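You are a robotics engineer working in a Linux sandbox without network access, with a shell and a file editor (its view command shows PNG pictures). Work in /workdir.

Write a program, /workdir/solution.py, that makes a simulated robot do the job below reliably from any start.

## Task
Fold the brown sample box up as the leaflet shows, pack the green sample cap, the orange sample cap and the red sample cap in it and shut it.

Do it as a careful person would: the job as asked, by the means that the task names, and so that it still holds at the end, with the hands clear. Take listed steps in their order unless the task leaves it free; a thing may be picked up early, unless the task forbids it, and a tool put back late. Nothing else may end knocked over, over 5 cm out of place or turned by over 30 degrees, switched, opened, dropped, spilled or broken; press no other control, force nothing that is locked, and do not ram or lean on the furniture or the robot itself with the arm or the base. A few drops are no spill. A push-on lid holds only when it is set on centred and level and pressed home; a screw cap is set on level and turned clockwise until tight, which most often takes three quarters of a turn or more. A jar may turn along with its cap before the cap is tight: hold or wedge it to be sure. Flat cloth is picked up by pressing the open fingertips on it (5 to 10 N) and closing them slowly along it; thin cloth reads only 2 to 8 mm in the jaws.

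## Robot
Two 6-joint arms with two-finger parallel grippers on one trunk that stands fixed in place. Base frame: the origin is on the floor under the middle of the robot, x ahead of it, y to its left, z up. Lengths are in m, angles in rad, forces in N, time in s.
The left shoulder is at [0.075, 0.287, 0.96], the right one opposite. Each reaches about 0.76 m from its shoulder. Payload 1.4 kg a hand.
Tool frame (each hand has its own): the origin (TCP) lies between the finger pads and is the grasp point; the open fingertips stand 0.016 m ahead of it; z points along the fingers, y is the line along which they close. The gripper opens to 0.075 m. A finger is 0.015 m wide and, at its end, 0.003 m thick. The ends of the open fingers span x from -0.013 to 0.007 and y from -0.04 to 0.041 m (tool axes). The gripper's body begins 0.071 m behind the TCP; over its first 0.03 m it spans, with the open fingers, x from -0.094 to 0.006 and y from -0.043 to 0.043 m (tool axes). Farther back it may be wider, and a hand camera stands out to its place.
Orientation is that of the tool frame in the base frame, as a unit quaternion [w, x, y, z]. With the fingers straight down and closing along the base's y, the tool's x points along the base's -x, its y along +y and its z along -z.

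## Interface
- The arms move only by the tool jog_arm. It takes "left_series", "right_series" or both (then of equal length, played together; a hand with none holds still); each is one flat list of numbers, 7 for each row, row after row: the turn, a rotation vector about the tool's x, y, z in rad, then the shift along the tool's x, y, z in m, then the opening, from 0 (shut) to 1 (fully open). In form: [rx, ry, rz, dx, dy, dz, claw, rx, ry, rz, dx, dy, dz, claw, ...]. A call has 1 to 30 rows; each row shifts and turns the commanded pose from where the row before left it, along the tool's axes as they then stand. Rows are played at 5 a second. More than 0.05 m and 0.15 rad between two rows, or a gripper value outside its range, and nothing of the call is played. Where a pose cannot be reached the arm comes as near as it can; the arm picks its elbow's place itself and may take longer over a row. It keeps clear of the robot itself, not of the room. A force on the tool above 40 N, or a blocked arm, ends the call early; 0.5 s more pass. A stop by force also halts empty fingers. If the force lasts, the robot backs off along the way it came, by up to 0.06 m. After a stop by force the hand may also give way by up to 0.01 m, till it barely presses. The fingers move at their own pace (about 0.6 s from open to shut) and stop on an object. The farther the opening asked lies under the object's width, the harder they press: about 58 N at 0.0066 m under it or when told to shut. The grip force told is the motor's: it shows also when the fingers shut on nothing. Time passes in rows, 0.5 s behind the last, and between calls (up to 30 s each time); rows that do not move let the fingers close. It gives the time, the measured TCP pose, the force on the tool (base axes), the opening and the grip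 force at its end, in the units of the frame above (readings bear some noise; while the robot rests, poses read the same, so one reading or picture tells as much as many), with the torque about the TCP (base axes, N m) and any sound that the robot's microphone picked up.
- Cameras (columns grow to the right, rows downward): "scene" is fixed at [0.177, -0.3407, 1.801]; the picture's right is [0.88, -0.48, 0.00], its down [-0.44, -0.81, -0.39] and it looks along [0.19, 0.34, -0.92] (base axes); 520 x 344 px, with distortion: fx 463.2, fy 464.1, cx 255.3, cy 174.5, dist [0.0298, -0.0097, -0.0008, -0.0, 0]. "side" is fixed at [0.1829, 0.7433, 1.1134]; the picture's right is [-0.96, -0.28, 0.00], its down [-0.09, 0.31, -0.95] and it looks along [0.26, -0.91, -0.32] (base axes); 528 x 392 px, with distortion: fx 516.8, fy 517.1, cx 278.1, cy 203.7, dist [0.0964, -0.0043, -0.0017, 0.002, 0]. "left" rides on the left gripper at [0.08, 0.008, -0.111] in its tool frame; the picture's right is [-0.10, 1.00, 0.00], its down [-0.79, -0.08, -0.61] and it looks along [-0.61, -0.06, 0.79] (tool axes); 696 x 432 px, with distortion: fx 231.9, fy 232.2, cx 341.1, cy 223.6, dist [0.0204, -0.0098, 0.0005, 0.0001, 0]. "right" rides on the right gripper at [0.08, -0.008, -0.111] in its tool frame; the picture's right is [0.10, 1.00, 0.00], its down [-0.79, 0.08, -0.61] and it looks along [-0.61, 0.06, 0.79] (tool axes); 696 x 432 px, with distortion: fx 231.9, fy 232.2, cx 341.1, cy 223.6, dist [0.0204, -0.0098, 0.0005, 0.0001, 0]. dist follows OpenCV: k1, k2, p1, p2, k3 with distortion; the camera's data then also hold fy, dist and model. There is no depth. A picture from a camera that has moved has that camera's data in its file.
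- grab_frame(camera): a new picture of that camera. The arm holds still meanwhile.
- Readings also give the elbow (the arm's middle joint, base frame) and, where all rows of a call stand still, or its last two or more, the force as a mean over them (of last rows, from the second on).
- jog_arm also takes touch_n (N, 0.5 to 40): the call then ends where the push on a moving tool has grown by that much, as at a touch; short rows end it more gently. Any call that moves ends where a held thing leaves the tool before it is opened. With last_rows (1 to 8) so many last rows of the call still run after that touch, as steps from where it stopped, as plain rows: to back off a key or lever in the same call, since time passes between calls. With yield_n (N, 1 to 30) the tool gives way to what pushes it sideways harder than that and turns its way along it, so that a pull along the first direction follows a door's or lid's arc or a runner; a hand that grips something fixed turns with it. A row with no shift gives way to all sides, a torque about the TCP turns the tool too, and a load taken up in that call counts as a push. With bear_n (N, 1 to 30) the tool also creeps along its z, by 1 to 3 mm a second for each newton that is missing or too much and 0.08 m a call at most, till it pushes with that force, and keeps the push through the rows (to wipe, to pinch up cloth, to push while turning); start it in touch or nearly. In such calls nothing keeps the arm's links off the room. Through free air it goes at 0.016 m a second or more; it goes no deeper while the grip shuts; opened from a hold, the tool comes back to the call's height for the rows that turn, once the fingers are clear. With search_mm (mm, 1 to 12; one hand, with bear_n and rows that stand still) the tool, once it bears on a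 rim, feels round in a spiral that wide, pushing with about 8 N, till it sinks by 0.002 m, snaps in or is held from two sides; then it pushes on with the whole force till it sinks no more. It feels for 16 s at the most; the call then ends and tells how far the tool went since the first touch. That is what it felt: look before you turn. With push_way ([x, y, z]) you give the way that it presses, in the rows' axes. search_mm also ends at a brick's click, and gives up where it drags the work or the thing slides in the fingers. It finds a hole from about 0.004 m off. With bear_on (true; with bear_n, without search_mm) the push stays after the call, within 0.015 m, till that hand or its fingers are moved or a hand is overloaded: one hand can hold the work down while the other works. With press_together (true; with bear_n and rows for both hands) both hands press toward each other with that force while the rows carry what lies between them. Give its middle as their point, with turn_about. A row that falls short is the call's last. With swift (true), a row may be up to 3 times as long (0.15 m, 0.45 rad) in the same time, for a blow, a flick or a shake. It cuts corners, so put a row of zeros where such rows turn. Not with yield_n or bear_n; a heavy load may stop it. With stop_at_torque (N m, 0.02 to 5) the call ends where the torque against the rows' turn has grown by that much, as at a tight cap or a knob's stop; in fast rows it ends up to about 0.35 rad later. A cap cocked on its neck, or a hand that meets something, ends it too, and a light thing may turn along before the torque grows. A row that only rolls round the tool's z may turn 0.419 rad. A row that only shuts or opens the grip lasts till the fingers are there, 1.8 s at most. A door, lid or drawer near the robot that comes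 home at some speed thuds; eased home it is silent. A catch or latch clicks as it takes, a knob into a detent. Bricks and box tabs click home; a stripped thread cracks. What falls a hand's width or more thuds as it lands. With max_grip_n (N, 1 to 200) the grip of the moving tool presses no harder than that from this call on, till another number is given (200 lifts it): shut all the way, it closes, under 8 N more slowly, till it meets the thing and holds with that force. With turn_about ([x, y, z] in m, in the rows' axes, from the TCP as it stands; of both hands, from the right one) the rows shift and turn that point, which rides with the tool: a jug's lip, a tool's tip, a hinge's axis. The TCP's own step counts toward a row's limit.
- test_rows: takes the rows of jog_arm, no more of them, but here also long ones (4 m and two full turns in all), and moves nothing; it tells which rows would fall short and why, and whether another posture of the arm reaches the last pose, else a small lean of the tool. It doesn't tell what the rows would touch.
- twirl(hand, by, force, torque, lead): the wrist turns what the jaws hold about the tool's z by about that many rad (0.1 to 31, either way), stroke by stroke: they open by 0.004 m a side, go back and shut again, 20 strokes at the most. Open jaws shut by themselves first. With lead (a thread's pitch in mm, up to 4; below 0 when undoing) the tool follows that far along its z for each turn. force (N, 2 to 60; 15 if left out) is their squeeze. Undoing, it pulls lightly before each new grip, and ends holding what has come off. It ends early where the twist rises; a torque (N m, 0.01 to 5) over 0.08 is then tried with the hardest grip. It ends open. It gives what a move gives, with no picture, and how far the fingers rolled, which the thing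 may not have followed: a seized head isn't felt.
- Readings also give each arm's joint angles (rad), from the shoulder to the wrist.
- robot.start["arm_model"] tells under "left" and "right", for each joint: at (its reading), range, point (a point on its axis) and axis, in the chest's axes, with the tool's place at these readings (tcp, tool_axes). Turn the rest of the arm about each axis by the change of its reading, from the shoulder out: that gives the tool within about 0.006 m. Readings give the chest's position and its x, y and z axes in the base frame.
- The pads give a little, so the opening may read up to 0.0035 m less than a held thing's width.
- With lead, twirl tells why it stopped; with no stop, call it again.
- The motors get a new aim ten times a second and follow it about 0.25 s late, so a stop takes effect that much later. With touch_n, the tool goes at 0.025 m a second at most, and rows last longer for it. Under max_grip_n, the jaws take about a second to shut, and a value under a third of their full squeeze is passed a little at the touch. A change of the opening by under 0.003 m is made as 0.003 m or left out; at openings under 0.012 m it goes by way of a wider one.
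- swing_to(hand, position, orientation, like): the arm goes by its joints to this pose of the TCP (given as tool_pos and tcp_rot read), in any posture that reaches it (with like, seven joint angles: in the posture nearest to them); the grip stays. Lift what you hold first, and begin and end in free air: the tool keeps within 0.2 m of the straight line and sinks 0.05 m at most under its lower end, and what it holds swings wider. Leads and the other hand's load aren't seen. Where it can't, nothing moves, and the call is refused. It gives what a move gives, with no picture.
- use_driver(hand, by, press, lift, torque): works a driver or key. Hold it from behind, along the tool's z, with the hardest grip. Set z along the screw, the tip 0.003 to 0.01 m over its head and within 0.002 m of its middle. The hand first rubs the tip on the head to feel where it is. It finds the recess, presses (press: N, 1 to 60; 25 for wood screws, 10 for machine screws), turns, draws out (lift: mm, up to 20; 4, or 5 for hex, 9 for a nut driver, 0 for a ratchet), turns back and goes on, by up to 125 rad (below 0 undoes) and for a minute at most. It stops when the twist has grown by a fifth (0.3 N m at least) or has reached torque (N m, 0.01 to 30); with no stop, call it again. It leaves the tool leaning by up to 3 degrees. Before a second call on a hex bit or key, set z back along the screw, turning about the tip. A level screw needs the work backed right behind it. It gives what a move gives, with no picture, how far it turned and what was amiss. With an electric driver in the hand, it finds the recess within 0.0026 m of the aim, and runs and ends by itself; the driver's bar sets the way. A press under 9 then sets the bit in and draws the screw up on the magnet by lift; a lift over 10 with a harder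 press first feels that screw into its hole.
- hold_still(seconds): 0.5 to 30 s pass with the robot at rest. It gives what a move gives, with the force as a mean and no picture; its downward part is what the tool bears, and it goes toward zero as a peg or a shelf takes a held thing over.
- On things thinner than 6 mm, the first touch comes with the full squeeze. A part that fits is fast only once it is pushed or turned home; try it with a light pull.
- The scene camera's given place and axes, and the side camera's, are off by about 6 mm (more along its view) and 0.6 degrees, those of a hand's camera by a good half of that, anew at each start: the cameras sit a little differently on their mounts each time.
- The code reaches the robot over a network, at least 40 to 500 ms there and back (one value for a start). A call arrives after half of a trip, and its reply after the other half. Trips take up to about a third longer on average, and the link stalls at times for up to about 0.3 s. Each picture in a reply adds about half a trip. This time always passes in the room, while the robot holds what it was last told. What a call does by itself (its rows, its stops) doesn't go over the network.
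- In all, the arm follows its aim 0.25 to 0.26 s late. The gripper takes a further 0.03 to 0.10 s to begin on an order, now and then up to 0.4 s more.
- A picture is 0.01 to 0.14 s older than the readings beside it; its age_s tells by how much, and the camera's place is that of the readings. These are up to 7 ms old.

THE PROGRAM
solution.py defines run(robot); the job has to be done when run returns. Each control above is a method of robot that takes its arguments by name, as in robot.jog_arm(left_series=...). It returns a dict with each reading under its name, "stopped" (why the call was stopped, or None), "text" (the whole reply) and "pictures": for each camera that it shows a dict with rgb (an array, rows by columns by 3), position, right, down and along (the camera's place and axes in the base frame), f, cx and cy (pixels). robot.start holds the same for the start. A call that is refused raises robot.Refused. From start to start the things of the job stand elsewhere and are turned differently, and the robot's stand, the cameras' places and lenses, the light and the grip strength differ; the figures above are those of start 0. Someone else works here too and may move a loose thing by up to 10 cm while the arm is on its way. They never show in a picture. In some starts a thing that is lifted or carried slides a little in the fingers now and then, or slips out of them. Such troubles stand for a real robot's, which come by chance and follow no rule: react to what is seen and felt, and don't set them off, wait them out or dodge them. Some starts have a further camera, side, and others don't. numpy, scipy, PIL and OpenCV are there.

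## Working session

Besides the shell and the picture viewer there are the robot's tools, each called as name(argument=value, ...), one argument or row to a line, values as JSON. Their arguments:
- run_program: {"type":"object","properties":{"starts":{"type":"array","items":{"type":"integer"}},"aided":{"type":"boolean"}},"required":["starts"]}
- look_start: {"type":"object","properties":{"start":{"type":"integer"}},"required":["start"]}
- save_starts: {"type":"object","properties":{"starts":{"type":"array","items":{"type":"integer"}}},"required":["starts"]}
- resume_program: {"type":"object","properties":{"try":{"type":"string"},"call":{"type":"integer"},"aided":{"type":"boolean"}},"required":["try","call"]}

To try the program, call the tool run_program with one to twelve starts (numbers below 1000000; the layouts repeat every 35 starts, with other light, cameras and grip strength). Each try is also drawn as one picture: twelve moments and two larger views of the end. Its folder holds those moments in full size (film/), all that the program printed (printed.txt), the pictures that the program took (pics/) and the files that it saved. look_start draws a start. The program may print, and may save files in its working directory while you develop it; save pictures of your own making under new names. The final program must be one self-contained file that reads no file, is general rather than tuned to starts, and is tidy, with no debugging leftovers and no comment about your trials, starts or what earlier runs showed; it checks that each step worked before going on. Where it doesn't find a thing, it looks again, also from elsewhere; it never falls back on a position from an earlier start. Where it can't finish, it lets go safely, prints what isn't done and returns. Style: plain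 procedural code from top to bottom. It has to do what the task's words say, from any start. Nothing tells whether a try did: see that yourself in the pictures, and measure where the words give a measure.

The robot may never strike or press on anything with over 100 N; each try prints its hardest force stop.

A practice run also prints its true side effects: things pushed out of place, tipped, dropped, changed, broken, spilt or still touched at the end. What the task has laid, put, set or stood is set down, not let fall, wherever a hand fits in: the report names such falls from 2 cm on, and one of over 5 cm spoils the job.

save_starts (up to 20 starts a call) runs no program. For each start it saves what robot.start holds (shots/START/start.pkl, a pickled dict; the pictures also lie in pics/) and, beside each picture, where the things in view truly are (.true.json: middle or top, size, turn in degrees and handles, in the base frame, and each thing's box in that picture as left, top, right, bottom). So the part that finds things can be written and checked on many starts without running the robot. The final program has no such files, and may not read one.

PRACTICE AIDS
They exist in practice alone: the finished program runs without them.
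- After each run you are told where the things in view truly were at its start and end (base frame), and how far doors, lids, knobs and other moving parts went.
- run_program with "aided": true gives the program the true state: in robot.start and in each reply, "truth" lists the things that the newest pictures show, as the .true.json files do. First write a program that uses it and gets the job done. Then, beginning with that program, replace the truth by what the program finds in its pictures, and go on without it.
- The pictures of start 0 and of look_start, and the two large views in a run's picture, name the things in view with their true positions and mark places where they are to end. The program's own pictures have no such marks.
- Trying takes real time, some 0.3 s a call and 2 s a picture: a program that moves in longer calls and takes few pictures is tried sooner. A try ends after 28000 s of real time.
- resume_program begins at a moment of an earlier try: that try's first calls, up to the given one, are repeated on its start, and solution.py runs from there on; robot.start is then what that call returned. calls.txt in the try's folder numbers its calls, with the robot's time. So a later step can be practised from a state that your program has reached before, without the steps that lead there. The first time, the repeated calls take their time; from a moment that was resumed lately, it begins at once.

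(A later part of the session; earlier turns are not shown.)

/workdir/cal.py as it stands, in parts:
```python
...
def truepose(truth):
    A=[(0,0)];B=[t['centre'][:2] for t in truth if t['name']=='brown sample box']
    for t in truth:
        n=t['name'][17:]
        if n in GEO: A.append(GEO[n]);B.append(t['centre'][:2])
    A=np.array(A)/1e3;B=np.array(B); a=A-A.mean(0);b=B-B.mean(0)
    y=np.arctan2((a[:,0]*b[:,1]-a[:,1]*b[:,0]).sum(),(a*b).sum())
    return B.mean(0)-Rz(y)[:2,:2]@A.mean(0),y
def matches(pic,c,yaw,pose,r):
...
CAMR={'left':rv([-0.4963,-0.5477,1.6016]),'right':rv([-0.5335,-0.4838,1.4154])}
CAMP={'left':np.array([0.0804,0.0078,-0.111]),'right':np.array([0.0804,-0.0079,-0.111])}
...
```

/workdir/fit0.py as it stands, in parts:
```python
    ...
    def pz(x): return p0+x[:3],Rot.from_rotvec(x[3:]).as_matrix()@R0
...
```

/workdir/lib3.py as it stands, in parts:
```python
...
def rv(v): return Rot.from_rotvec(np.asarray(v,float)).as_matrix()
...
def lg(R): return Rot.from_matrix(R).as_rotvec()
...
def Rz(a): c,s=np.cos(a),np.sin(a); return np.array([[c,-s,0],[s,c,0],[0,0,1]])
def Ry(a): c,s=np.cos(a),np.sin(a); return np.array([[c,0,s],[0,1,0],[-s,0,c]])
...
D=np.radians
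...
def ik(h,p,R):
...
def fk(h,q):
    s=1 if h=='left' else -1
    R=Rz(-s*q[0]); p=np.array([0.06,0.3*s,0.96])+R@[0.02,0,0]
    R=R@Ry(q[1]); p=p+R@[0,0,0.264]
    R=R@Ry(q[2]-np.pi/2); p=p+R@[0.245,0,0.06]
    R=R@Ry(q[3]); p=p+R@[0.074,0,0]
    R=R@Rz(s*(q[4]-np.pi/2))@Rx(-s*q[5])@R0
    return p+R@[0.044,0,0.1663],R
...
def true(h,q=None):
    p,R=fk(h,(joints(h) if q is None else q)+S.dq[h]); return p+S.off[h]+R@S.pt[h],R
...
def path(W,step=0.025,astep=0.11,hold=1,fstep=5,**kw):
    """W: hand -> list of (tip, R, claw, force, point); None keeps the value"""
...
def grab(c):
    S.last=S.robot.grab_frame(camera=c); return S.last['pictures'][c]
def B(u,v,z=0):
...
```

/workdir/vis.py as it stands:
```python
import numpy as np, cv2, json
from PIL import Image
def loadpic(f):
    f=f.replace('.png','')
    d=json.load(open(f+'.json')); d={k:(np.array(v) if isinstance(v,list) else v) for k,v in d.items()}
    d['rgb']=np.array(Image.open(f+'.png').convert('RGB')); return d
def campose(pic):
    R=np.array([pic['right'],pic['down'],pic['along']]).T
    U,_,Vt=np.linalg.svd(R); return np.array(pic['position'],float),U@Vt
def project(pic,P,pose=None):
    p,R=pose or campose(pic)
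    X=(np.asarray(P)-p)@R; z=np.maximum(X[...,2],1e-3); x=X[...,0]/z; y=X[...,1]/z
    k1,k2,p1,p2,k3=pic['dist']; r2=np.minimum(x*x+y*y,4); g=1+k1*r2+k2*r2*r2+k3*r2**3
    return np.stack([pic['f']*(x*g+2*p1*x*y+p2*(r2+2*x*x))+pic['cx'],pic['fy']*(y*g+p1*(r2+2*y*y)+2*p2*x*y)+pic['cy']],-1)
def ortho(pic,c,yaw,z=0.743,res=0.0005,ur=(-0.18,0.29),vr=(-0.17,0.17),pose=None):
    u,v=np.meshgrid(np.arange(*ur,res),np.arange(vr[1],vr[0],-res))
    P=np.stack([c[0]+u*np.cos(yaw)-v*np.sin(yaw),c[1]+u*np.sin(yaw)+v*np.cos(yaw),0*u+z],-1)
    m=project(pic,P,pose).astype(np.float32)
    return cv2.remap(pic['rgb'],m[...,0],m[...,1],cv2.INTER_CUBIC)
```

```bash
cd /workdir && cat fit0.py | head -70; cat cal.py | head -60; python - <<'E'
import json,glob
print(json.dumps(json.load(open(glob.glob('shots/3/pics/*scene*.true.json')[0])))[:2500])
E
```

```text
from vis import *
from scipy.spatial.transform import Rotation as Rot
from scipy.optimize import least_squares
from scipy.ndimage import map_coordinates, gaussian_filter1d
HALF=[(-154.5,0),(-154.5,38.5),(-157.5,40.5),(-157.5,72.5),(-154.5,74.5),(-154.5,97),(-114.5,97),None,(-116,104.5),(-116,131),(-100,141),(-63.2,141),(-63.2,142.5),(63.2,142.5),(63.2,141),(92,141),(110,130.5),(110,104.5),None,(117,107.5),(127,118.5),(137,124.5),(149,129.5),(210.5,129.5),(222,97),(230.5,97),(230.5,91),(262.7,80),(262.7,0)]
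def samples(step=4):
    P=[];N=[]
    for a,b in zip(HALF[:-1],HALF[1:]):
        if a is None or b is None: continue
        a=np.array(a,float);b=np.array(b,float);L=np.linalg.norm(b-a)
        if L<6: continue
        t=(b-a)/L;n=np.array([-t[1],t[0]])
        for s in np.linspace(2,L-2,max(2,int(L/step))):
            for m in (1,-1):
                P.append((a+t*s)*[1,m]);N.append(n*[1,m])
    return np.array(P)/1000,np.array(N)
def toworld(P,c,yaw,z):
    return np.stack([c[0]+P[...,0]*np.cos(yaw)-P[...,1]*np.sin(yaw),c[1]+P[...,0]*np.sin(yaw)+P[...,1]*np.cos(yaw),0*P[...,0]+z],-1)
def feat(pic):
    I=cv2.GaussianBlur(pic['rgb'].astype(np.float32),(0,0),0.7)
    return I
def fitcam(pic,c,yaw,pose=None,rs=(16,10,6,4,3,3)):
    P,N=samples(); I=feat(pic); p0,R0=pose or campose(pic)
    W=toworld(P,c,yaw,0.743); W2=toworld(P+N*0.001,c,yaw,0.743); T=toworld(P+N[:,::-1]*[1,-1]*0.001,c,yaw,0.743)
    F=(I[...,0]-I[...,1])/(I.mean(2)+40)
    L=I.mean(2)
    x=np.zeros(6)
    def pz(x): return p0+x[:3],Rot.from_rotvec(x[3:]).as_matrix()@R0
    for r in rs:
        a=project(pic,W,pz(x)); t=project(pic,T,pz(x))-a; n=t[:,::-1]*[1,-1]; n/=np.linalg.norm(n,axis=1,keepdims=True)+1e-9
        n*=np.sign(((project(pic,W2,pz(x))-a)*n).sum(1))[:,None]
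        s=np.arange(-r-3,r+3.01,0.5); Q=a[:,None]+n[:,None]*s[None,:,None]
        f=map_coordinates(F,[Q[...,1],Q[...,0]],order=1,cval=np.nan); l=map_coordinates(L,[Q[...,1],Q[...,0]],order=1,cval=np.nan)
        g=-gaussian_filter1d(f,2,axis=1,order=1)[:,6:-6]; ok=np.isfinite(g).all(1); g=np.nan_to_num(g); k=g.argmax(1)
        ok&=(g.max(1)>0.006)&(k>0)&(k<g.shape[1]-1)&(np.nan_to_num(l[:,0])>80)&(np.nan_to_num(l[:,-1])>80)
        tgt=a+n*s[6:-6][k][:,None]
        res=lambda x: np.r_[((project(pic,W[ok],pz(x))-tgt[ok])*n[ok]).sum(1),x[:3]/0.02,x[3:]/0.1]
        sol=least_squares(res,x,loss='soft_l1',f_scale=max(0.5,r/6),x_scale=0.01); x=sol.x
    return pz(x),np.median(np.abs(sol.fun)),ok.sum()
if __name__=='__main__':
    import glob
    c=(0.378,0.014);yaw=np.radians(2.1)
    O=[];M=[]
    for f in sorted(glob.glob('runs/004_start0/pics/*.png')):
        pic=loadpic(f); pose,e,n=fitcam(pic,c,yaw); p0,R0=campose(pic)
        print(f[-13:],n,round(e,2),np.round((pose[0]-p0)*1e3,1),np.round(np.degrees(Rot.from_matrix(pose[1]@R0.T).as_rotvec()),2))
        if any(k in f for k in('037','040','042','045','047','000_left')):
            o=ortho(pic,c,yaw,pose=pose,res=0.0005)
            for m in(1,-1):
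              for a,b in zip(HALF[:-1],HALF[1:]):
                if a and b and m==1: cv2.line(o,(int((a[0]+180)*2*16),int((170-m*a[1])*2*16)),(int((b[0]+180)*2*16),int((170-m*b[1])*2*16)),(255,0,0),1,shift=4)
            O.append(o)
    Image.fromarray(np.vstack([np.hstack(O[:2]),np.hstack(O[2:4]),np.hstack(O[4:6])])).save('v/m.png')
exec(open('lib0.py').read())
from fit0 import *
import fit0
GEO={'front wall':(-87.4,0),'back wall':(87.1,0),'inner wall':(-134.5,0),'left back ear':(86.6,121.9),'right back ear':(86.6,-121.9),'left front ear':(-89,122),'right front ear':(-89,-122),'left side':(0,122.1),'right side':(0,-122.1),'wall top':(-111.2,0),'lid':(169.3,0),'left lid wing':(171.7,112.3),'right lid wing':(171.7,-112.3)}
def truepose(truth):
    A=[(0,0)];B=[t['centre'][:2] for t in truth if t['name']=='brown sample box']
    for t in truth:
        n=t['name'][17:]
        if n in GEO: A.append(GEO[n]);B.append(t['centre'][:2])
    A=np.array(A)/1e3;B=np.array(B); a=A-A.mean(0);b=B-B.mean(0)
    y=np.arctan2((a[:,0]*b[:,1]-a[:,1]*b[:,0]).sum(),(a*b).sum())
    return B.mean(0)-Rz(y)[:2,:2]@A.mean(0),y
def matches(pic,c,yaw,pose,r):
    P,N=samples(); I=feat(pic)
    W=toworld(P,c,yaw,0.743); W2=toworld(P+N*0.001,c,yaw,0.743); T=toworld(P+N[:,::-1]*[1,-1]*0.001,c,yaw,0.743)
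    F=(I[...,0]-I[...,1])/(I.mean(2)+40); L=I.mean(2)
    a=project(pic,W,pose); t=project(pic,T,pose)-a; n=t[:,::-1]*[1,-1]; n/=np.linalg.norm(n,axis=1,keepdims=True)+1e-9
    n*=np.sign(((project(pic,W2,pose)-a)*n).sum(1))[:,None]
    s=np.arange(-r-3,r+3.01,0.5); Q=a[:,None]+n[:,None]*s[None,:,None]
    f=map_coordinates(F,[Q[...,1],Q[...,0]],order=1,cval=np.nan); l=map_coordinates(L,[Q[...,1],Q[...,0]],order=1,cval=np.nan)
    g=-gaussian_filter1d(f,2,axis=1,order=1)[:,6:-6]; ok=np.isfinite(g).all(1); g=np.nan_to_num(g); k=g.argmax(1)
    ok&=(g.max(1)>0.006)&(k>0)&(k<g.shape[1]-1)&(np.nan_to_num(l[:,0])>80)&(np.nan_to_num(l[:,-1])>80)&(((W-pose[0])@pose[1])[:,2]>0.03)
    k=np.clip(k,1,g.shape[1]-2); i=np.arange(len(k)); d=0.25*(g[i,k+1]-g[i,k-1])/np.maximum(2*g[i,k]-g[i,k+1]-g[i,k-1],1e-9)
    tgt=a+n*(s[6:-6][k]+np.clip(d,-.5,.5))[:,None]
    return W[ok],tgt[ok],n[ok]
CAMR={'left':rv([-0.4963,-0.5477,1.6016]),'right':rv([-0.5335,-0.4838,1.4154])}
CAMP={'left':np.array([0.0804,0.0078,-0.111]),'right':np.array([0.0804,-0.0079,-0.111])}
if __name__=='__main__':
  for st in (0,17,5):
    start,log=pickle.load(open(f'runs/005_start{st}/log.pkl','rb')); c,yaw=truepose(start['truth'])
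    for h in ('left','right'):
        L=[(np.delete(r[h+'_joint angles'],2),pic,r) for hh,r,pic,cmd in log if hh==h and pic is not None]
        # joints at picture time from the camera pose
        Qs=[]
        for q,pic,r in L:
            p,R=campose(pic); Rt=R@CAMR[h].T; Qs.append(ik(h,p-Rt@CAMP[h],Rt))
        def pose(x,q):
            p,R=fk(h,q+x[:6]); return p+R@(CAMP[h]+x[6:9])+x[12:15],R@rv(x[9:12])@CAMR[h]
        x=np.zeros(15); sig=np.r_[[0.03]*6,[0.003]*3,[0.005]*3,[0.002]*3]
        for rr in (25,15,8,5):
            M=[matches(pic,c,yaw,pose(x,q),rr) for q,(_,pic,_) in zip(Qs,L)]
            f=lambda x: np.concatenate([((project(pic,W,pose(x,q))-t)*n).sum(1)*0.2 for q,(_,pic,_),(W,t,n) in zip(Qs,L,M)]+[x/sig])
            sol=least_squares(f,x,loss='soft_l1',f_scale=rr/25,x_scale=sig); x=sol.x
        print(st,h,'dq',np.round(np.degrees(x[:6]),2),'mount',np.round(x[6:9]*1e3,1),np.round(np.degrees(x[9:12]),2),'base',np.round(x[12:]*1e3,1),'res px',np.round(np.median(np.abs(sol.fun))*5,2))
        out=[]
        for q,(_,pic,_) in zip(Qs,L):
            p0,Rc=pose(x,q); y=np.zeros(6); pz=lambda y:(p0+y[:3],rv(y[3:])@Rc)
            for rr in (8,5,3,3):
                W,t,n=matches(pic,c,yaw,pz(y),rr)
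                sol=least_squares(lambda y: np.r_[((project(pic,W,pz(y))-t)*n).sum(1),y[:3]/0.01,y[3:]/0.03],y,loss='soft_l1',f_scale=0.5,x_scale=0.01); y=sol.x
            pt,Rt=fk(h,q+x[:6]); tip=pt+Rt@[0,0,0.016]; d=y[:3]+np.cross(y[3:],tip-p0)
            out.append(np.r_[d*1e3,np.degrees(y[3:]),len(W),np.median(np.abs(sol.fun))])
        out=np.array(out); print('   tip resid rms mm/deg',np.round(np.sqrt((out[out[:,6]>120,:6]**2).mean(0)),2),'px',np.round(np.median(out[:,7]),2), 'read-true tip', np.round(np.mean([(fk(h,q+x[:6])[0]+x[12:]-fk(h,q)[0])*1e3 for q in Qs],0),1), np.round(np.std([(fk(h,q+x[:6])[0]-fk(h,q)[0])*1e3 for q in Qs],0),1))
{"time_s": 0.0, "things": [{"name": "brown sample box", "centre": [0.353, 0.03, 0.741], "size": [0.203, 0.133, 0.003], "yaw": -91.0, "tilt": 0, "foot_top_z": [0.74, 0.743], "box": [196, 129, 263, 177]}, {"name": "sample cap", "centre": [0.325, 0.279, 0.753], "size": [0.058, 0.058, 0.026], "yaw": 3.0, "tilt": 0, "foot_top_z": [0.74, 0.766], "box": [144, 138, 164, 157]}, {"name": "brown sample box inside", "top": [0.354, 0.03, 0.743], "size": [0.176, 0.096], "yaw": -91.0}, {"name": "sample cap", "centre": [0.22, -0.245, 0.753], "size": [0.058, 0.058, 0.026], "yaw": -51.0, "tilt": 0, "foot_top_z": [0.74, 0.766], "box": [297, 195, 316, 214]}, {"name": "sample cap", "centre": [0.368, -0.28, 0.753], "size": [0.058, 0.058, 0.026], "yaw": -111.0, "tilt": 0, "foot_top_z": [0.74, 0.766], "box": [314, 153, 333, 171]}, {"name": "brown sample box right side", "centre": [0.35, -0.093, 0.741], "moves": "turns", "axis": [-1.0, 0.02, 0.0], "pivot": [0.351, -0.072, 0.741], "now": 0.0, "shut_open": [90.0, 0.0], "box": [256, 140, 275, 179]}, {"name": "brown sample box right front ear", "centre": [0.261, -0.09, 0.741], "handles": [[0.242, -0.086, 0.741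]], "moves": "turns", "axis": [0.02, 1.0, 0.0], "pivot": [0.287, -0.092, 0.741], "now": 0.0, "shut_open": [90.0, 0.0], "box": [254, 176, 267, 193]}, {"name": "brown sample box left front ear", "centre": [0.266, 0.153, 0.741], "handles": [[0.247, 0.145, 0.741]], "moves": "turns", "axis": [0.02, 1.0, 0.0], "pivot": [0.292, 0.154, 0.741], "now": 0.0, "shut_open": [90.0, 0.0], "box": [182, 163, 195, 180]}, {"name": "brown sample box front wall", "centre": [0.265, 0.031, 0.741], "moves": "turns", "axis": [0.02, 1.0, 0.0], "pivot": [0.286, 0.031, 0.741], "now": -0.0, "shut_open": [90.0, 0.0], "box": [193, 166, 256, 189]}, {"name": "brown sample box wall top", "centre": [0.242, 0.032, 0.741], "moves": "turns", "axis": [0.02, 1.0, 0.0], "pivot": [0.245, 0.032, 0.741], "now": -0.0, "shut_open": [90.0, 0.0], "box": [194, 178, 253, 191]}, {"name": "brown sample box inner wall", "centre": [0.218, 0.032, 0.741], "handles": [[0.206, 0.033, 0.741]], "moves": "turns", "axis": [0.02, 1.0, 0.0], "pivot": [0.238, 0.032, 0.741], "now": 0.0, "shut_open": [90.0, 0.0], "box": [191, 180, 252, 202]}, {"name": "brown sample box right back ear", "centre": [0.437, -0.094, 0.741], "handles": [[0.454, -0.09, 0.741]], "moves": "turns", "axis": [-0.02, -1.0, 0.0], "pivot": [0.413, -0.094, 0.741], "now": 0.0, "shut_open": [90.0, 0.0], "box": [264, 127, 276, 143]
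```

View /workdir/runs/057_start0/film/11_1076s.png

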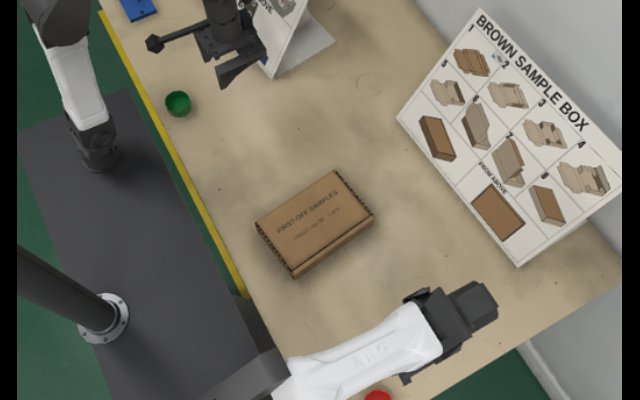

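```bash
cd /workdir && cat vis.py && python - <<'E'
import json,glob,pickle,numpy as np,cv2
from vis import *
O=[]
for s in range(35):
    T={}
    for f in glob.glob(f'shots/{s}/pics/*.true.json'):
        for t in json.load(open(f))['things']: T[(t['name'],tuple(t.get('centre',t.get('top'))))]=t
    T=list(T.values()); b=[t for t in T if t['name']=='brown sample box'][0]
    st=pickle.load(open(f'shots/{s}/start.pkl','rb'))
    lid=[t for t in T if t['name'].endswith('back wall')][0]; u=np.degrees(np.arctan2(lid['centre'][1]-b['centre'][1],lid['centre'][0]-b['centre'][0]))
    print(s,b['centre'][:2],round(u),b['size'][:2],'side' in st['pictures'],'|',*[t['centre'][:2] for t in T if t['name']=='sample cap'],'|',*[(t['name'][:9],t['centre'][:2],t['yaw']) for t in T if not t['name'].startswith(('brown sample box','sample cap'))])
    pic=loadpic(glob.glob(f'shots/{s}/pics/*scene.png')[0])
    X,Y=np.meshgrid(np.linspace(0.85,0.05,200),np.linspace(0.65,-0.55,300),indexing='ij')
    q=project(pic,np.stack([X,Y,0*X+0.74],-1)).astype(np.float32); o=cv2.remap(pic['rgb'],q[...,0],q[...,1],cv2.INTER_LINEAR)
    for x in (0.2,0.4,0.6): cv2.line(o,(0,int((0.85-x)/0.004)),(8,int((0.85-x)/0.004)),(255,0,0),1)
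    cv2.putText(o,str(s),(3,14),0,0.5,(255,255,0),1); O.append(o)
Image.fromarray(np.vstack([np.hstack(O[i:i+5]) for i in range(0,35,5)])).save('v/m.png')
E
```

```text
import numpy as np, cv2, json
from PIL import Image
def loadpic(f):
    f=f.replace('.png','')
    d=json.load(open(f+'.json')); d={k:(np.array(v) if isinstance(v,list) else v) for k,v in d.items()}
    d['rgb']=np.array(Image.open(f+'.png').convert('RGB')); return d
def campose(pic):
    R=np.array([pic['right'],pic['down'],pic['along']]).T
    U,_,Vt=np.linalg.svd(R); return np.array(pic['position'],float),U@Vt
def project(pic,P,pose=None):
    p,R=pose or campose(pic)
    X=(np.asarray(P)-p)@R; z=np.maximum(X[...,2],1e-3); x=X[...,0]/z; y=X[...,1]/z
    k1,k2,p1,p2,k3=pic['dist']; r2=np.minimum(x*x+y*y,4); g=1+k1*r2+k2*r2*r2+k3*r2**3
    return np.stack([pic['f']*(x*g+2*p1*x*y+p2*(r2+2*x*x))+pic['cx'],pic['fy']*(y*g+p1*(r2+2*y*y)+2*p2*x*y)+pic['cy']],-1)
def ortho(pic,c,yaw,z=0.743,res=0.0005,ur=(-0.18,0.29),vr=(-0.17,0.17),pose=None):
    u,v=np.meshgrid(np.arange(*ur,res),np.arange(vr[1],vr[0],-res))
    P=np.stack([c[0]+u*np.cos(yaw)-v*np.sin(yaw),c[1]+u*np.sin(yaw)+v*np.cos(yaw),0*u+z],-1)
    m=project(pic,P,pose).astype(np.float32)
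    return cv2.remap(pic['rgb'],m[...,0],m[...,1],cv2.INTER_CUBIC)
0 [0.378, 0.014] 2 [0.203, 0.133] True | [0.31, 0.229] [0.351, -0.22] [0.515, -0.219] |
1 [0.289, -0.057] 38 [0.203, 0.133] True | [0.25, 0.273] [0.534, -0.185] [0.391, -0.27] |
2 [0.377, -0.04] -77 [0.203, 0.133] True | [0.368, 0.231] [0.272, -0.4] [0.415, -0.38] |
3 [0.353, 0.03] -1 [0.203, 0.133] True | [0.325, 0.279] [0.22, -0.245] [0.368, -0.28] |
4 [0.437, 0.03] 9 [0.203, 0.133] True | [0.423, 0.367] [0.483, -0.169] [0.624, -0.123] |
5 [0.405, 0.022] -8 [0.203, 0.133] True | [0.404, 0.298] [0.377, -0.256] [0.36, -0.146] |
6 [0.374, 0.055] -41 [0.203, 0.133] True | [0.328, 0.314] [0.287, -0.224] [0.381, -0.226] |
7 [0.503, 0.077] -81 [0.203, 0.133] True | [0.505, 0.373] [0.359, -0.161] [0.453, -0.267] |
8 [0.392, 0.092] -112 [0.203, 0.133] True | [0.242, 0.33] [0.516, -0.111] [0.38, -0.232] |
9 [0.405, -0.002] 56 [0.203, 0.133] True | [0.306, 0.235] [0.273, -0.202] [0.461, -0.264] |
10 [0.442, 0.059] 25 [0.203, 0.133] True | [0.335, 0.277] [0.435, -0.186] [0.528, -0.191] |
11 [0.487, -0.045] 163 [0.203, 0.133] True | [0.377, 0.207] [0.349, -0.268] [0.463, -0.367] |
12 [0.417, 0.109] -17 [0.203, 0.133] True | [0.418, 0.438] [0.362, -0.093] [0.46, -0.112] |
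13 [0.339, -0.031] -6 [0.203, 0.133] True | [0.345, 0.28] [0.285, -0.318] [0.402, -0.29] |
14 [0.343, -0.08] -19 [0.203, 0.133] True | [0.443, 0.119] [0.273, -0.288] [0.459, -0.352] |
15 [0.521, 0.067] 165 [0.203, 0.133] True | [0.425, 0.335] [0.325, -0.224] [0.549, -0.189] |
16 [0.333, 0.033] 16 [0.203, 0.133] True | [0.317, 0.256] [0.251, -0.234] [0.422, -0.25] |
17 [0.359, -0.011] -9 [0.203, 0.133] True | [0.399, 0.197] [0.328, -0.286] [0.52, -0.23] |
18 [0.483, 0.087] -129 [0.203, 0.133] True | [0.454, 0.342] [0.35, -0.316] [0.55, -0.151] |
19 [0.318, 0.105] -11 [0.203, 0.133] True | [0.433, 0.299] [0.285, -0.11] [0.388, -0.142] |
20 [0.435, -0.051] -150 [0.203, 0.133] True | [0.5, 0.202] [0.601, -0.26] [0.436, -0.303] |
21 [0.331, 0.053] 13 [0.203, 0.133] True | [0.326, 0.297] [0.256, -0.189] [0.426, -0.221] |
22 [0.432, -0.05] 3 [0.203, 0.133] True | [0.487, 0.24] [0.303, -0.276] [0.544, -0.249] |
23 [0.467, 0.089] 1 [0.203, 0.133] True | [0.458, 0.321] [0.48, -0.107] [0.341, -0.213] |
24 [0.453, -0.036] -8 [0.203, 0.133] True | [0.407, 0.206] [0.648, -0.278] [0.553, -0.309] |
25 [0.433, -0.043] 47 [0.203, 0.133] True | [0.358, 0.209] [0.342, -0.282] [0.58, -0.23] |
26 [0.448, 0.017] -18 [0.203, 0.133] True | [0.422, 0.241] [0.465, -0.353] [0.461, -0.184] |
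27 [0.475, 0.012] -155 [0.203, 0.133] True | [0.395, 0.209] [0.374, -0.262] [0.281, -0.334] |
28 [0.394, 0.107] 19 [0.203, 0.133] True | [0.423, 0.364] [0.312, -0.109] [0.561, -0.105] |
29 [0.469, -0.087] 39 [0.203, 0.133] True | [0.485, 0.221] [0.321, -0.296] [0.43, -0.386] |
30 [0.322, 0.046] -15 [0.203, 0.133] True | [0.413, 0.283] [0.339, -0.187] [0.561, -0.208] |
31 [0.487, -0.001] 31 [0.203, 0.133] True | [0.406, 0.225] [0.508, -0.26] [0.407, -0.248] |
32 [0.472, -0.092] -27 [0.203, 0.133] True | [0.396, 0.18] [0.414, -0.33] [0.542, -0.34] |
33 [0.339, -0.077] -3 [0.203, 0.133] True | [0.438, 0.269] [0.349, -0.328] [0.599, -0.286] |
34 [0.475, 0.025] 20 [0.203, 0.133] True | [0.518, 0.291] [0.545, -0.235] [0.44, -0.299] |
```

View /workdir/v/m.png

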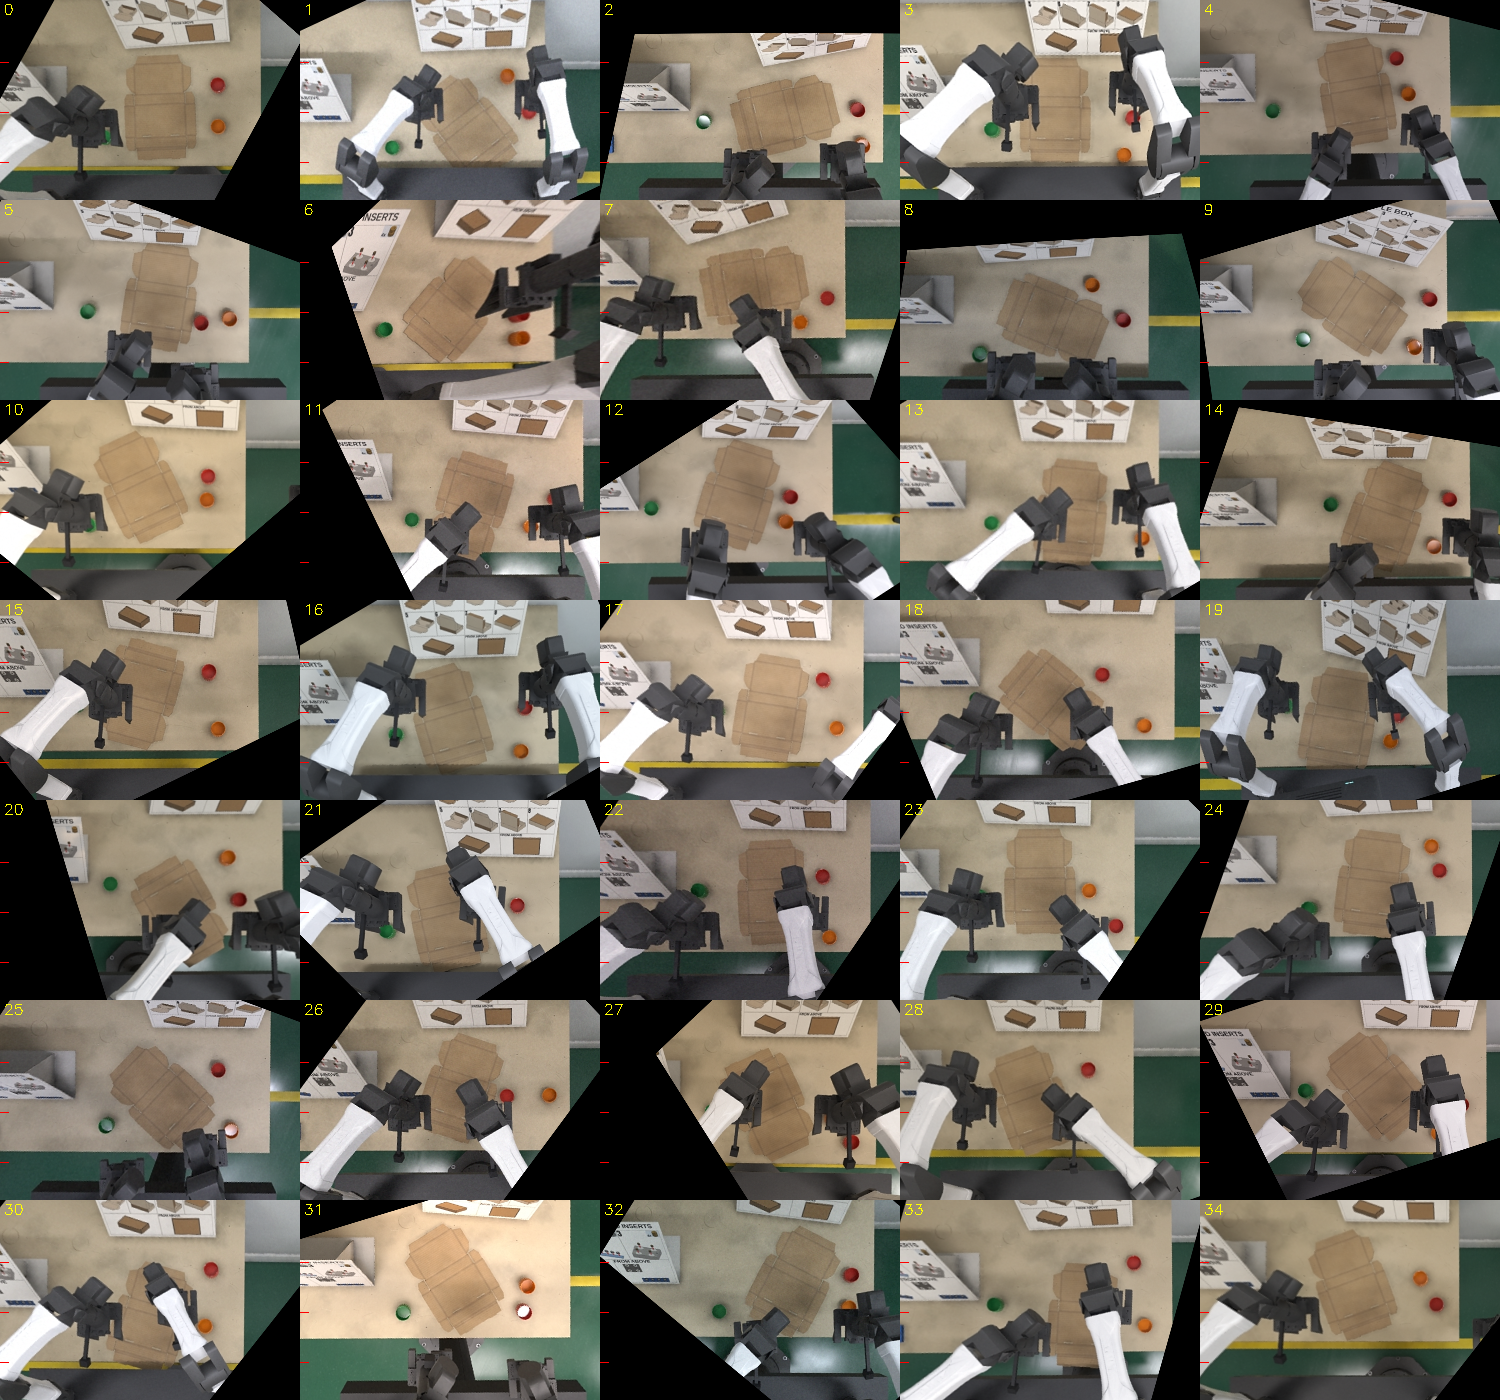

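```bash
cd /workdir && python cal.py; cat exp/e30.py exp/e36.py; grep -n "def movecap" -A12 exp/p1.py; grep -n "def drag" -A14 exp/*.py | head -50; nproc; ls runs/005_start0/pics | wc -l; grep -n "def run" -A22 runs/005_start0/solution.py
```

```text
0 left dq [ 0.16  0.15  1.33 -2.16 -0.1   2.39] mount [-1.2  1.4 -4.2] [ 0.05 -0.38 -0.02] base [1.4 2.3 3.1] res px 0.87
   tip resid rms mm/deg [1.99 1.37 1.43 0.25 0.45 0.25] px 0.21 read-true tip [ 0.2 -0.4 -2.9] [0.9 0.9 1.2]
0 right dq [-0.07  0.27  0.93 -4.23 -1.04 -0.59] mount [ 2.8 -0.5 -4.9] [ 0.03 -0.42 -0.  ] base [-7.  -1.1  1.1] res px 0.92
   tip resid rms mm/deg [2.14 2.06 1.56 0.59 0.49 0.42] px 0.2 read-true tip [ 0.7  7.3 -2.8] [2.1 1.5 2.8]
17 left dq [ 0.62 -0.21  1.4   0.19  1.85  0.21] mount [ 2.3 -1.6 -3.2] [ 0.02 -0.2   0.01] base [ 9.5 -5.1 -2.8] res px 0.99
   tip resid rms mm/deg [1.51 1.13 1.06 0.34 0.32 0.32] px 0.2 read-true tip [ 3.7  0.9 -6.8] [1.3 1.4 1.6]
17 right dq [ 0.68  0.17 -0.21  0.84  1.87  2.23] mount [-2.1 -1.4 -3.8] [0.48 0.01 0.02] base [ 3.6  0.4 -4.7] res px 0.85
   tip resid rms mm/deg [1.07 1.28 1.05 0.36 0.36 0.35] px 0.23 read-true tip [ 1.  -0.3 -5.3] [0.9 0.7 0.9]
5 left dq [ 0.48  0.11  1.67 -3.23  1.38 -0.61] mount [ 0.5 -0.1  0.2] [-0.16  0.22  0.01] base [-3.  -2.5  4.9] res px 0.94
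   tip resid rms mm/deg [1.47 1.05 1.2  0.31 0.33 0.34] px 0.28 read-true tip [ 0.5 -3.7 -1.7] [1.1 1.3 1.8]
5 right dq [-0.33  0.58  0.76 -4.87 -1.45 -0.06] mount [ 0.2  5.2 -6.4] [ 0.23 -0.31 -0.01] base [-10.6  -3.2   5.9] res px 0.84
   tip resid rms mm/deg [1.87 1.28 1.02 0.37 0.48 0.34] px 0.2 read-true tip [-0.3  6.8  1.3] [2.3 2.1 2.9]
def movecap(h,a,b,yaw0,yaw1,p0=0,p1=0):
    use(h); a=np.r_[a,0.749]; b=np.r_[b,0.750]
    travel({h:(a+0.06*UP,ori(yaw0,p0),1)})
    go(h,a,step=0.015,hold=2)
    go(h,c=0,hold=3,max_grip_n=12); st('grip',h)
    path({h:[(a+0.04*UP,),(b+0.04*UP,ori(yaw1,p1)),(b,)]},hold=2)
    go(h,c=1,hold=2,max_grip_n=200); go(h,b+0.06*UP)
def run(robot):
    resume(robot)
    movecap('right',(0.459,-0.331),(0.235,-0.33),0,-20); movecap('right',(0.515,-0.219),(0.315,-0.355),10,0,8); home('right')
    for h,s in (('left',1),('right',-1)):
        carry(h,(0,s*102,22),0,(0.33,s*0.07,0),psi=0); home(h); rebox()
        if 'DRY' in globals(): S.box=np.array([0.33,s*0.07,0])
        crease(h,h+' lid wing',(170,s*97),(0,s),32.5,0,-15,13,0,28,45)
def run(robot):
    resume(robot)
    carry('right',(0,-102,22),0,(0.38,-0.01,99),psi=12); home('right'); rebox()
    if 'DRY' in globals(): S.box=np.array([0.38,-0.01,D(97)])
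    for i in range(6):
        pinch('right',(-111,10),(-1,0),43.5,-90,3); home('right'); rebox()
        if A('wall top')+A('inner wall')>=17: break
    hold('left',25,-25,L(-110,-38,-8),N=16)
    frontup('right',12,18); rollover('right',0,12); latch('right'); home('right'); unhold('left'); home('left'); rebox()
    if A('front wall')<85 and 'DRY' not in globals(): return
    for i in range(5):
        pinch('left',(230.5,0),(1,0),32,-90,0); home('left'); rebox()
        if A('lid flap')>=19: break
    hold('right',10,-50,L(-90,35,0),N=15); flaplid('left'); winglift('left'); unhold('right'); home('left','right'); rebox(); holdtop('right'); shut()
1:def movecap(h,a,b,yaw0,yaw1,p0=0,p1=0):
2-    use(h); a=np.r_[a,0.749]; b=np.r_[b,0.750]
3-    travel({h:(a+0.06*UP,ori(yaw0,p0),1)})
4-    go(h,a,step=0.015,hold=2)
5-    go(h,c=0,hold=3,max_grip_n=12); st('grip',h)
6-    path({h:[(a+0.02*UP,),(b+0.02*UP,ori(yaw1,p1)),(b,)]},hold=2)
7-    go(h,c=1,hold=2,max_grip_n=200); go(h,b+0.06*UP)
8-def drag(goal,N=9):
9-    c0=S.box.copy(); d=goal[2]-c0[2]; mid0=B(40,0,3); S.box=np.array(goal); mid1=B(40,0,3); S.box=c0
10-    for h in HANDS: use(h)
11-    n=int(np.ceil(abs(d)/D(60))); d/=n*0.88
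12-    def tip(h,t): return mid0+(mid1-mid0)*t+Rz(d*(t-0.5))@np.array([-0.02,SG[h]*0.115,0])
13-    def F(h,t): v=tip(h,t+0.01)-tip(h,t); return -N*UP+0.4*N*v/np.linalg.norm(v)
exp/p1.py:8:def drag(goal,N=9):
exp/p1.py-9-    c0=S.box.copy(); d=goal[2]-c0[2]; mid0=B(40,0,3); S.box=np.array(goal); mid1=B(40,0,3); S.box=c0
exp/p1.py-10-    for h in HANDS: use(h)
exp/p1.py-11-    n=int(np.ceil(abs(d)/D(60))); d/=n*0.88
exp/p1.py-12-    def tip(h,t): return mid0+(mid1-mid0)*t+Rz(d*(t-0.5))@np.array([-0.02,SG[h]*0.115,0])
exp/p1.py-13-    def F(h,t): v=tip(h,t+0.01)-tip(h,t); return -N*UP+0.4*N*v/np.linalg.norm(v)
exp/p1.py-14-    R={h:ori(-SG[h]*20,10,-SG[h]*10) for h in HANDS}
exp/p1.py-15-    travel({h:(tip(h,0)+0.04*UP,R[h],0) for h in HANDS})
exp/p1.py-16-    path({h:[(tip(h,0),),(None,None,None,-N*UP)] for h in HANDS},step=0.012,hold=2); st('down',*HANDS)
exp/p1.py-17-    path({h:[(tip(h,t),None,None,F(h,t)) for t in np.linspace(0.1,1,10)] for h in HANDS},step=0.015,hold=1); st('dragged',*HANDS)
exp/p1.py-18-    path({h:[(true(h)[0],None,None,0),(true(h)[0]+0.05*UP,)] for h in HANDS})
exp/p1.py-19-def pinch(h,s,u,vin,vout,roll,grip=10,press=16,astep=0.14):
exp/p1.py-20-    w=vout-vin-1.5
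exp/p1.py-21-    R=lambda r: O(0,0,s*r)
exp/p1.py-22-    use(h,-s*(w/2+1.5))
2
96
82:def run(robot):
83-    init(robot)
84-    T={t['name']:t for t in robot.start['truth']}
85-    c=np.array(T['brown sample box']['centre'])
86-    rng=np.random.default_rng(1); log=[]
87-    out=open('out.txt','w')
88-    print(robot.test_rows(left_series=[0,0,0,0,0,0.01,1])['text'],file=out)
89-    print(robot.test_rows(left_series=[0,0,0,-0.9,0,0.01,1])['text'],file=out)
90-    for h,s in (('left',1),('right',-1)): go(h,[0.30,0.33*s,0.95],ori(0,10))
91-    for h,s in (('left',1),('right',-1)):
92-        k=0
93-        while k<22:
94-            p=np.r_[c[:2]+[rng.uniform(-0.1,0.1),s*rng.uniform(-0.02,0.16)],rng.uniform(0.80,0.92)]
95-            if p[0]<0.28: continue
96-            R=ori(-s*rng.uniform(-20,100),rng.uniform(-10,30),rng.uniform(-25,25))
97-            p0,Ra=S.cmd[h]
98-            if min(margin(h,p0+(p-p0)*f,Ra@rv(lg(Ra.T@R)*f)) for f in (0.25,.5,.75,1))<0.15: continue
99-            go(h,p,R); r=dict(S.r); pic=grab(h); log.append((h,r,pic,S.cmd[h])); k+=1
100-            for j in range(2):
101-                go(h,p+rng.uniform(-1,1,3)*0.015,R@rv(rng.uniform(-1,1,3)*0.05)); log.append((h,dict(S.r),None,S.cmd[h]))
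102-        go(h,[0.30,0.33*s,0.95],ori(0,10))
103-    pickle.dump((robot.start,log),open('log.pkl','wb'))
```

```bash
cd /workdir && cat > cal2.py <<'E'
from cal import *
import os
if not os.path.exists('poses.pkl'):
  DATA=[]
  for st in (0,17,5):
    start,log=pickle.load(open(f'runs/005_start{st}/log.pkl','rb')); c,yaw=truepose(start['truth'])
    for h in ('left','right'):
        L=[(np.delete(r[h+'_joint angles'],2),pic,r,cmd) for hh,r,pic,cmd in log if hh==h and pic is not None]; E=[]
        Qs=[]
        for q,pic,r,cmd in L:
            p,R=campose(pic); Rt=R@CAMR[h].T; Qs.append(ik(h,p-Rt@CAMP[h],Rt))
        def pose(x,q):
            p,R=fk(h,q+x[:6]); return p+R@(CAMP[h]+x[6:9])+x[12:15],R@rv(x[9:12])@CAMR[h]
        x=np.zeros(15); sig=np.r_[[0.03]*6,[0.003]*3,[0.005]*3,[0.002]*3]
        for rr in (25,15,8,5):
            M=[matches(l[1],c,yaw,pose(x,q),rr) for q,l in zip(Qs,L)]
            f=lambda x: np.concatenate([((project(l[1],W,pose(x,q))-t)*n).sum(1)*0.2 for q,l,(W,t,n) in zip(Qs,L,M)]+[x/sig])
            x=least_squares(f,x,loss='soft_l1',f_scale=rr/25,x_scale=sig).x
        for q,(q0,pic,r,cmd) in zip(Qs,L):
            p0,Rc=pose(x,q); y=np.zeros(6); pz=lambda y:(p0+y[:3],rv(y[3:])@Rc)
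            for rr in (8,5,3,3):
                W,t,n=matches(pic,c,yaw,pz(y),rr)
                sol=least_squares(lambda y: np.r_[((project(pic,W,pz(y))-t)*n).sum(1),y[:3]/0.01,y[3:]/0.03],y,loss='soft_l1',f_scale=0.5,x_scale=0.01); y=sol.x
            if len(W)>120: E.append(dict(q=q,q0=q0,pose=pz(y),qc=ik(h,*cmd),J=sol.jac,pic=campose(pic),r=r))
        DATA.append((st,h,E))
  pickle.dump(DATA,open('poses.pkl','wb'))
DATA=pickle.load(open('poses.pkl','rb'))
def links(h,q):
    s=1 if h=='left' else -1
    R=Rz(-s*q[0]); p1=np.array([0.06,0.3*s,0.96])+R@[0.02,0,0]; R=R@Ry(q[1]); p2=p1+R@[0,0,0.264]; R=R@Ry(q[2]-np.pi/2); p3=p2+R@[0.245,0,0.06]
    p,Rt=fk(h,q); return np.array([(p1+p2)/2,(p2+p3)/2,p3,p+Rt@[-0.035,0,-0.1]])
def grav(h,q):
    m=np.array([1.4,1.0,0.7,0.9]); U=lambda q: 9.81*m@links(h,q)[:,2]
    return np.array([(U(q+1e-5*e)-U(q))/1e-5 for e in np.eye(6)])
for mode in ('', 'g','s','d','gs','gsd'):
  print('mode',mode)
  for st,h,E in DATA:
    for e in E: e['g']=-grav(h,e['q']); e['d']=np.clip((e['qc']-e['q'])/D([.3,1,.8,.8,.6,.6]),-1,1)
    def res(x):
        o=[]
        for e in E:
            q=e['q']+x[:6]+x[15:21]*e['g']*('g' in mode)+x[21:27]*np.tanh(e['g']/0.05)*('s' in mode)+x[27:33]*e['d']*('d' in mode)
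            p,R=fk(h,q); pc,Rc=p+R@(CAMP[h]+x[6:9])+x[12:15],R@rv(x[9:12])@CAMR[h]
            w=lg(e['pose'][1]@Rc.T); o.append(np.r_[(e['pose'][0]-pc+np.cross(w,p-pc))*1e3,np.degrees(w)*4])
        return np.array(o)
    sig=np.r_[[0.03]*6,[0.003]*3,[0.005]*3,[0.002]*3,[.002,.002,.002,.03,.03,.03],[0.005]*12]
    x=least_squares(lambda x: np.r_[res(x).ravel(),x/sig],np.zeros(33),x_scale=sig).x
    print(st,h[0],len(E),np.round(np.sqrt((res(x)**2).mean(0))/[1,1,1,4,4,4],2),'mnt',np.round(x[6:9]*1e3,1),'base',np.round(x[12:15]*1e3,1),*[k+str(np.round(np.degrees(x[i:i+6]),2)) for k,i in zip('gsd',(15,21,27)) if k in mode])
E
python cal2.py
```

```text
mode 
0 l 22 [1.15 1.32 1.26 0.22 0.19 0.28] mnt [-2.8  1.4 -2.9] base [-2.3  2.7 -0.2]
0 r 22 [1.05 1.48 1.62 0.34 0.27 0.43] mnt [ 1.3 -2.2 -1.7] base [-12.6   1.7  -0.1]
17 l 22 [1.19 1.06 0.82 0.3  0.24 0.31] mnt [ 0.8 -1.4 -1.1] base [ 5.5 -3.  -0.6]
17 r 22 [0.81 1.1  0.88 0.36 0.28 0.34] mnt [-1.9 -1.1 -0.1] base [ 1.6 -0.2 -2.3]
5 l 22 [0.99 1.01 0.95 0.26 0.32 0.35] mnt [ 0.3 -1.2  0.7] base [-4.1 -0.8  0.7]
5 r 22 [1.14 1.02 1.34 0.29 0.29 0.36] mnt [ 0.6  2.2 -5.2] base [-13.   -0.9   1.7]
mode g
0 l 22 [1.   1.23 1.09 0.22 0.17 0.28] mnt [-2.4  1.4 -1. ] base [-1.9  2.7 -0.2] g[ 0.    0.06 -0.07  0.74  0.14  0.76]
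0 r 22 [0.95 1.41 1.47 0.37 0.26 0.43] mnt [ 1.3 -2.2 -0.2] base [-11.8   2.5  -1. ] g[-0.    0.08 -0.05  0.38  1.22  1.05]
17 l 22 [1.01 1.   0.84 0.23 0.2  0.32] mnt [ 1.2 -1.5  1.7] base [ 5.7 -2.7  0.7] g[ 0.    0.01 -0.01  0.88  1.    0.18]
17 r 22 [0.76 1.09 0.86 0.26 0.23 0.33] mnt [-1.6 -1.2  2.7] base [ 1.6 -0.3 -0.4] g[-0.    0.01  0.03  0.78  1.99  0.15]
5 l 22 [0.98 0.98 0.79 0.23 0.27 0.35] mnt [ 0.8 -1.2  2.7] base [-4.1 -0.9  1.1] g[-0.    0.03 -0.16  0.7   0.73  0.1 ]
5 r 22 [1.16 1.   1.26 0.31 0.27 0.36] mnt [ 0.6  2.3 -3.8] base [-12.5  -0.3   1.3] g[-0.    0.05 -0.02  0.33  0.95  0.97]
mode s
0 l 22 [1.06 1.29 1.23 0.21 0.15 0.28] mnt [-2.6  1.4 -1.7] base [-2.3  3.   0.9] s[-0.   -0.01  0.03  0.15  0.01  0.13]
0 r 22 [1.08 1.46 1.63 0.33 0.24 0.43] mnt [ 1.4 -2.3 -0.7] base [-12.8   1.7   0.3] s[ 0.   -0.01  0.01  0.11  0.09  0.18]
17 l 22 [1.08 0.95 0.85 0.23 0.19 0.32] mnt [ 1.1 -1.4  1.3] base [ 5.7 -2.8  1.2] s[-0.    0.    0.02  0.22  0.13  0.03]
17 r 22 [0.8  1.14 0.88 0.27 0.21 0.33] mnt [-1.6 -1.1  2.3] base [ 1.2 -0.3 -1.1] s[-0.    0.   -0.01  0.21  0.28  0.02]
5 l 22 [0.97 1.   0.95 0.23 0.31 0.35] mnt [ 0.4 -1.2  1.7] base [-4.  -0.9  1.6] s[0.   0.   0.01 0.09 0.11 0.05]
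5 r 22 [1.16 1.   1.35 0.29 0.25 0.36] mnt [ 0.7  2.2 -4.2] base [-12.9  -1.1   2.2] s[ 0.   -0.    0.01  0.15  0.11  0.15]
mode d
0 l 22 [0.8  1.15 1.14 0.21 0.17 0.22] mnt [-2.8  1.3 -3.3] base [-2.6  3.3 -1.1] d[-0.21  0.05  0.01 -0.07 -0.12 -0.14]
0 r 22 [0.92 1.37 1.54 0.31 0.23 0.23] mnt [ 1.2 -2.5 -1. ] base [-13.2   1.4   0.5] d[-0.13 -0.09 -0.1  -0.17 -0.15 -0.34]
17 l 22 [0.99 0.95 0.73 0.18 0.17 0.14] mnt [ 0.5 -1.5 -0.4] base [ 4.3 -1.9 -0.6] d[-0.16 -0.07  0.   -0.2  -0.16 -0.24]
17 r 22 [0.77 0.84 0.67 0.26 0.21 0.19] mnt [-1.8 -1.3  1.5] base [ 0.6 -0.4 -0.8] d[-0.13 -0.12 -0.08 -0.18 -0.28 -0.22]
5 l 22 [0.67 0.81 0.85 0.22 0.24 0.22] mnt [ 0.5 -1.4  0.5] base [-4.7 -0.4  1. ] d[-0.17 -0.09 -0.11 -0.23 -0.14 -0.24]
5 r 22 [1.09 0.96 1.22 0.24 0.22 0.22] mnt [ 0.6  1.9 -4.4] base [-12.9  -0.8   2.2] d[-0.1  -0.1  -0.1  -0.15 -0.14 -0.26]
mode gs
0 l 22 [1.   1.22 1.09 0.22 0.17 0.28] mnt [-2.4  1.4 -1. ] base [-1.9  2.6 -0.1] g[-0.    0.06 -0.07  0.72 -0.32  0.19] s[-0.   -0.03  0.04  0.01  0.07  0.11]
0 r 22 [0.97 1.35 1.47 0.37 0.25 0.43] mnt [ 1.3 -2.3 -0.2] base [-11.9   2.6  -1.3] g[-0.    0.08 -0.04  0.03  1.63  0.32] s[ 0.   -0.04  0.03  0.16 -0.07  0.17]
17 l 22 [1.02 0.96 0.85 0.22 0.19 0.32] mnt [ 1.1 -1.5  1.7] base [ 5.7 -2.8  0.9] g[ 0.    0.01 -0.02  0.55  0.06  0.03] s[-0.   -0.    0.02  0.1   0.13  0.03]
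17 r 22 [0.75 1.09 0.86 0.27 0.21 0.33] mnt [-1.6 -1.2  2.8] base [ 1.5 -0.2 -0.7] g[-0.    0.01  0.05  0.36  1.41  0.04] s[-0.   -0.   -0.02  0.14  0.1   0.01]
5 l 22 [0.99 0.98 0.78 0.21 0.27 0.35] mnt [ 0.8 -1.3  2.7] base [-4.1 -0.9  1.1] g[-0.    0.04 -0.15  0.87 -0.53  0.01] s[ 0.   -0.01  0.03 -0.06  0.19  0.02]
5 r 22 [1.17 0.96 1.26 0.31 0.26 0.36] mnt [ 0.6  2.3 -3.8] base [-12.4  -0.4   1.2] g[-0.    0.05 -0.02  0.15  0.41  0.25] s[ 0.   -0.03  0.02  0.14  0.08  0.14]
mode gsd
0 l 22 [0.71 1.07 1.02 0.2  0.16 0.22] mnt [-2.5  1.4 -1.7] base [-2.3  3.2 -0.7] g[-0.    0.04 -0.08  0.46 -0.1   0.11] s[-0.   -0.02  0.03  0.07  0.05  0.06] d[-0.2   0.04  0.   -0.05 -0.11 -0.15]
0 r 22 [0.86 1.27 1.42 0.33 0.23 0.22] mnt [ 1.  -2.5 -0.3] base [-12.5   2.1  -1.2] g[ 0.    0.08 -0.06 -0.04  0.94 -0.28] s[ 0.   -0.03  0.02  0.14 -0.06 -0.14] d[-0.12 -0.11 -0.09 -0.15 -0.13 -0.37]
17 l 22 [0.87 0.82 0.7  0.16 0.15 0.14] mnt [ 0.6 -1.5  1.3] base [ 5.  -2.2 -0. ] g[-0.    0.04  0.    0.32  0.4   0.05] s[-0.   -0.01  0.01  0.08  0.05  0.04] d[-0.14 -0.09 -0.03 -0.18 -0.13 -0.25]
17 r 22 [0.77 0.78 0.62 0.2  0.19 0.18] mnt [-1.6 -1.3  3.2] base [ 0.7 -0.5 -0.7] g[-0.    0.03  0.03  0.42  0.2  -0.01] s[-0.   -0.01 -0.02  0.12  0.14 -0.02] d[-0.13 -0.11 -0.06 -0.15 -0.24 -0.23]
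5 l 22 [0.62 0.75 0.74 0.2  0.23 0.22] mnt [ 0.8 -1.4  1.9] base [-4.2 -0.7  0.8] g[ 0.    0.04 -0.13  0.21 -0.2  -0.03] s[ 0.   -0.01  0.02  0.1   0.12 -0.01] d[-0.16 -0.09 -0.11 -0.24 -0.11 -0.24]
5 r 22 [1.09 0.89 1.1  0.26 0.22 0.22] mnt [ 0.5  2.  -3.6] base [-12.3  -0.2   1.2] g[-0.    0.06  0.06  0.    0.41 -0.21] s[ 0.   -0.03  0.01  0.17  0.01 -0.1 ] d[-0.1  -0.12 -0.05 -0.13 -0.13 -0.28]
```

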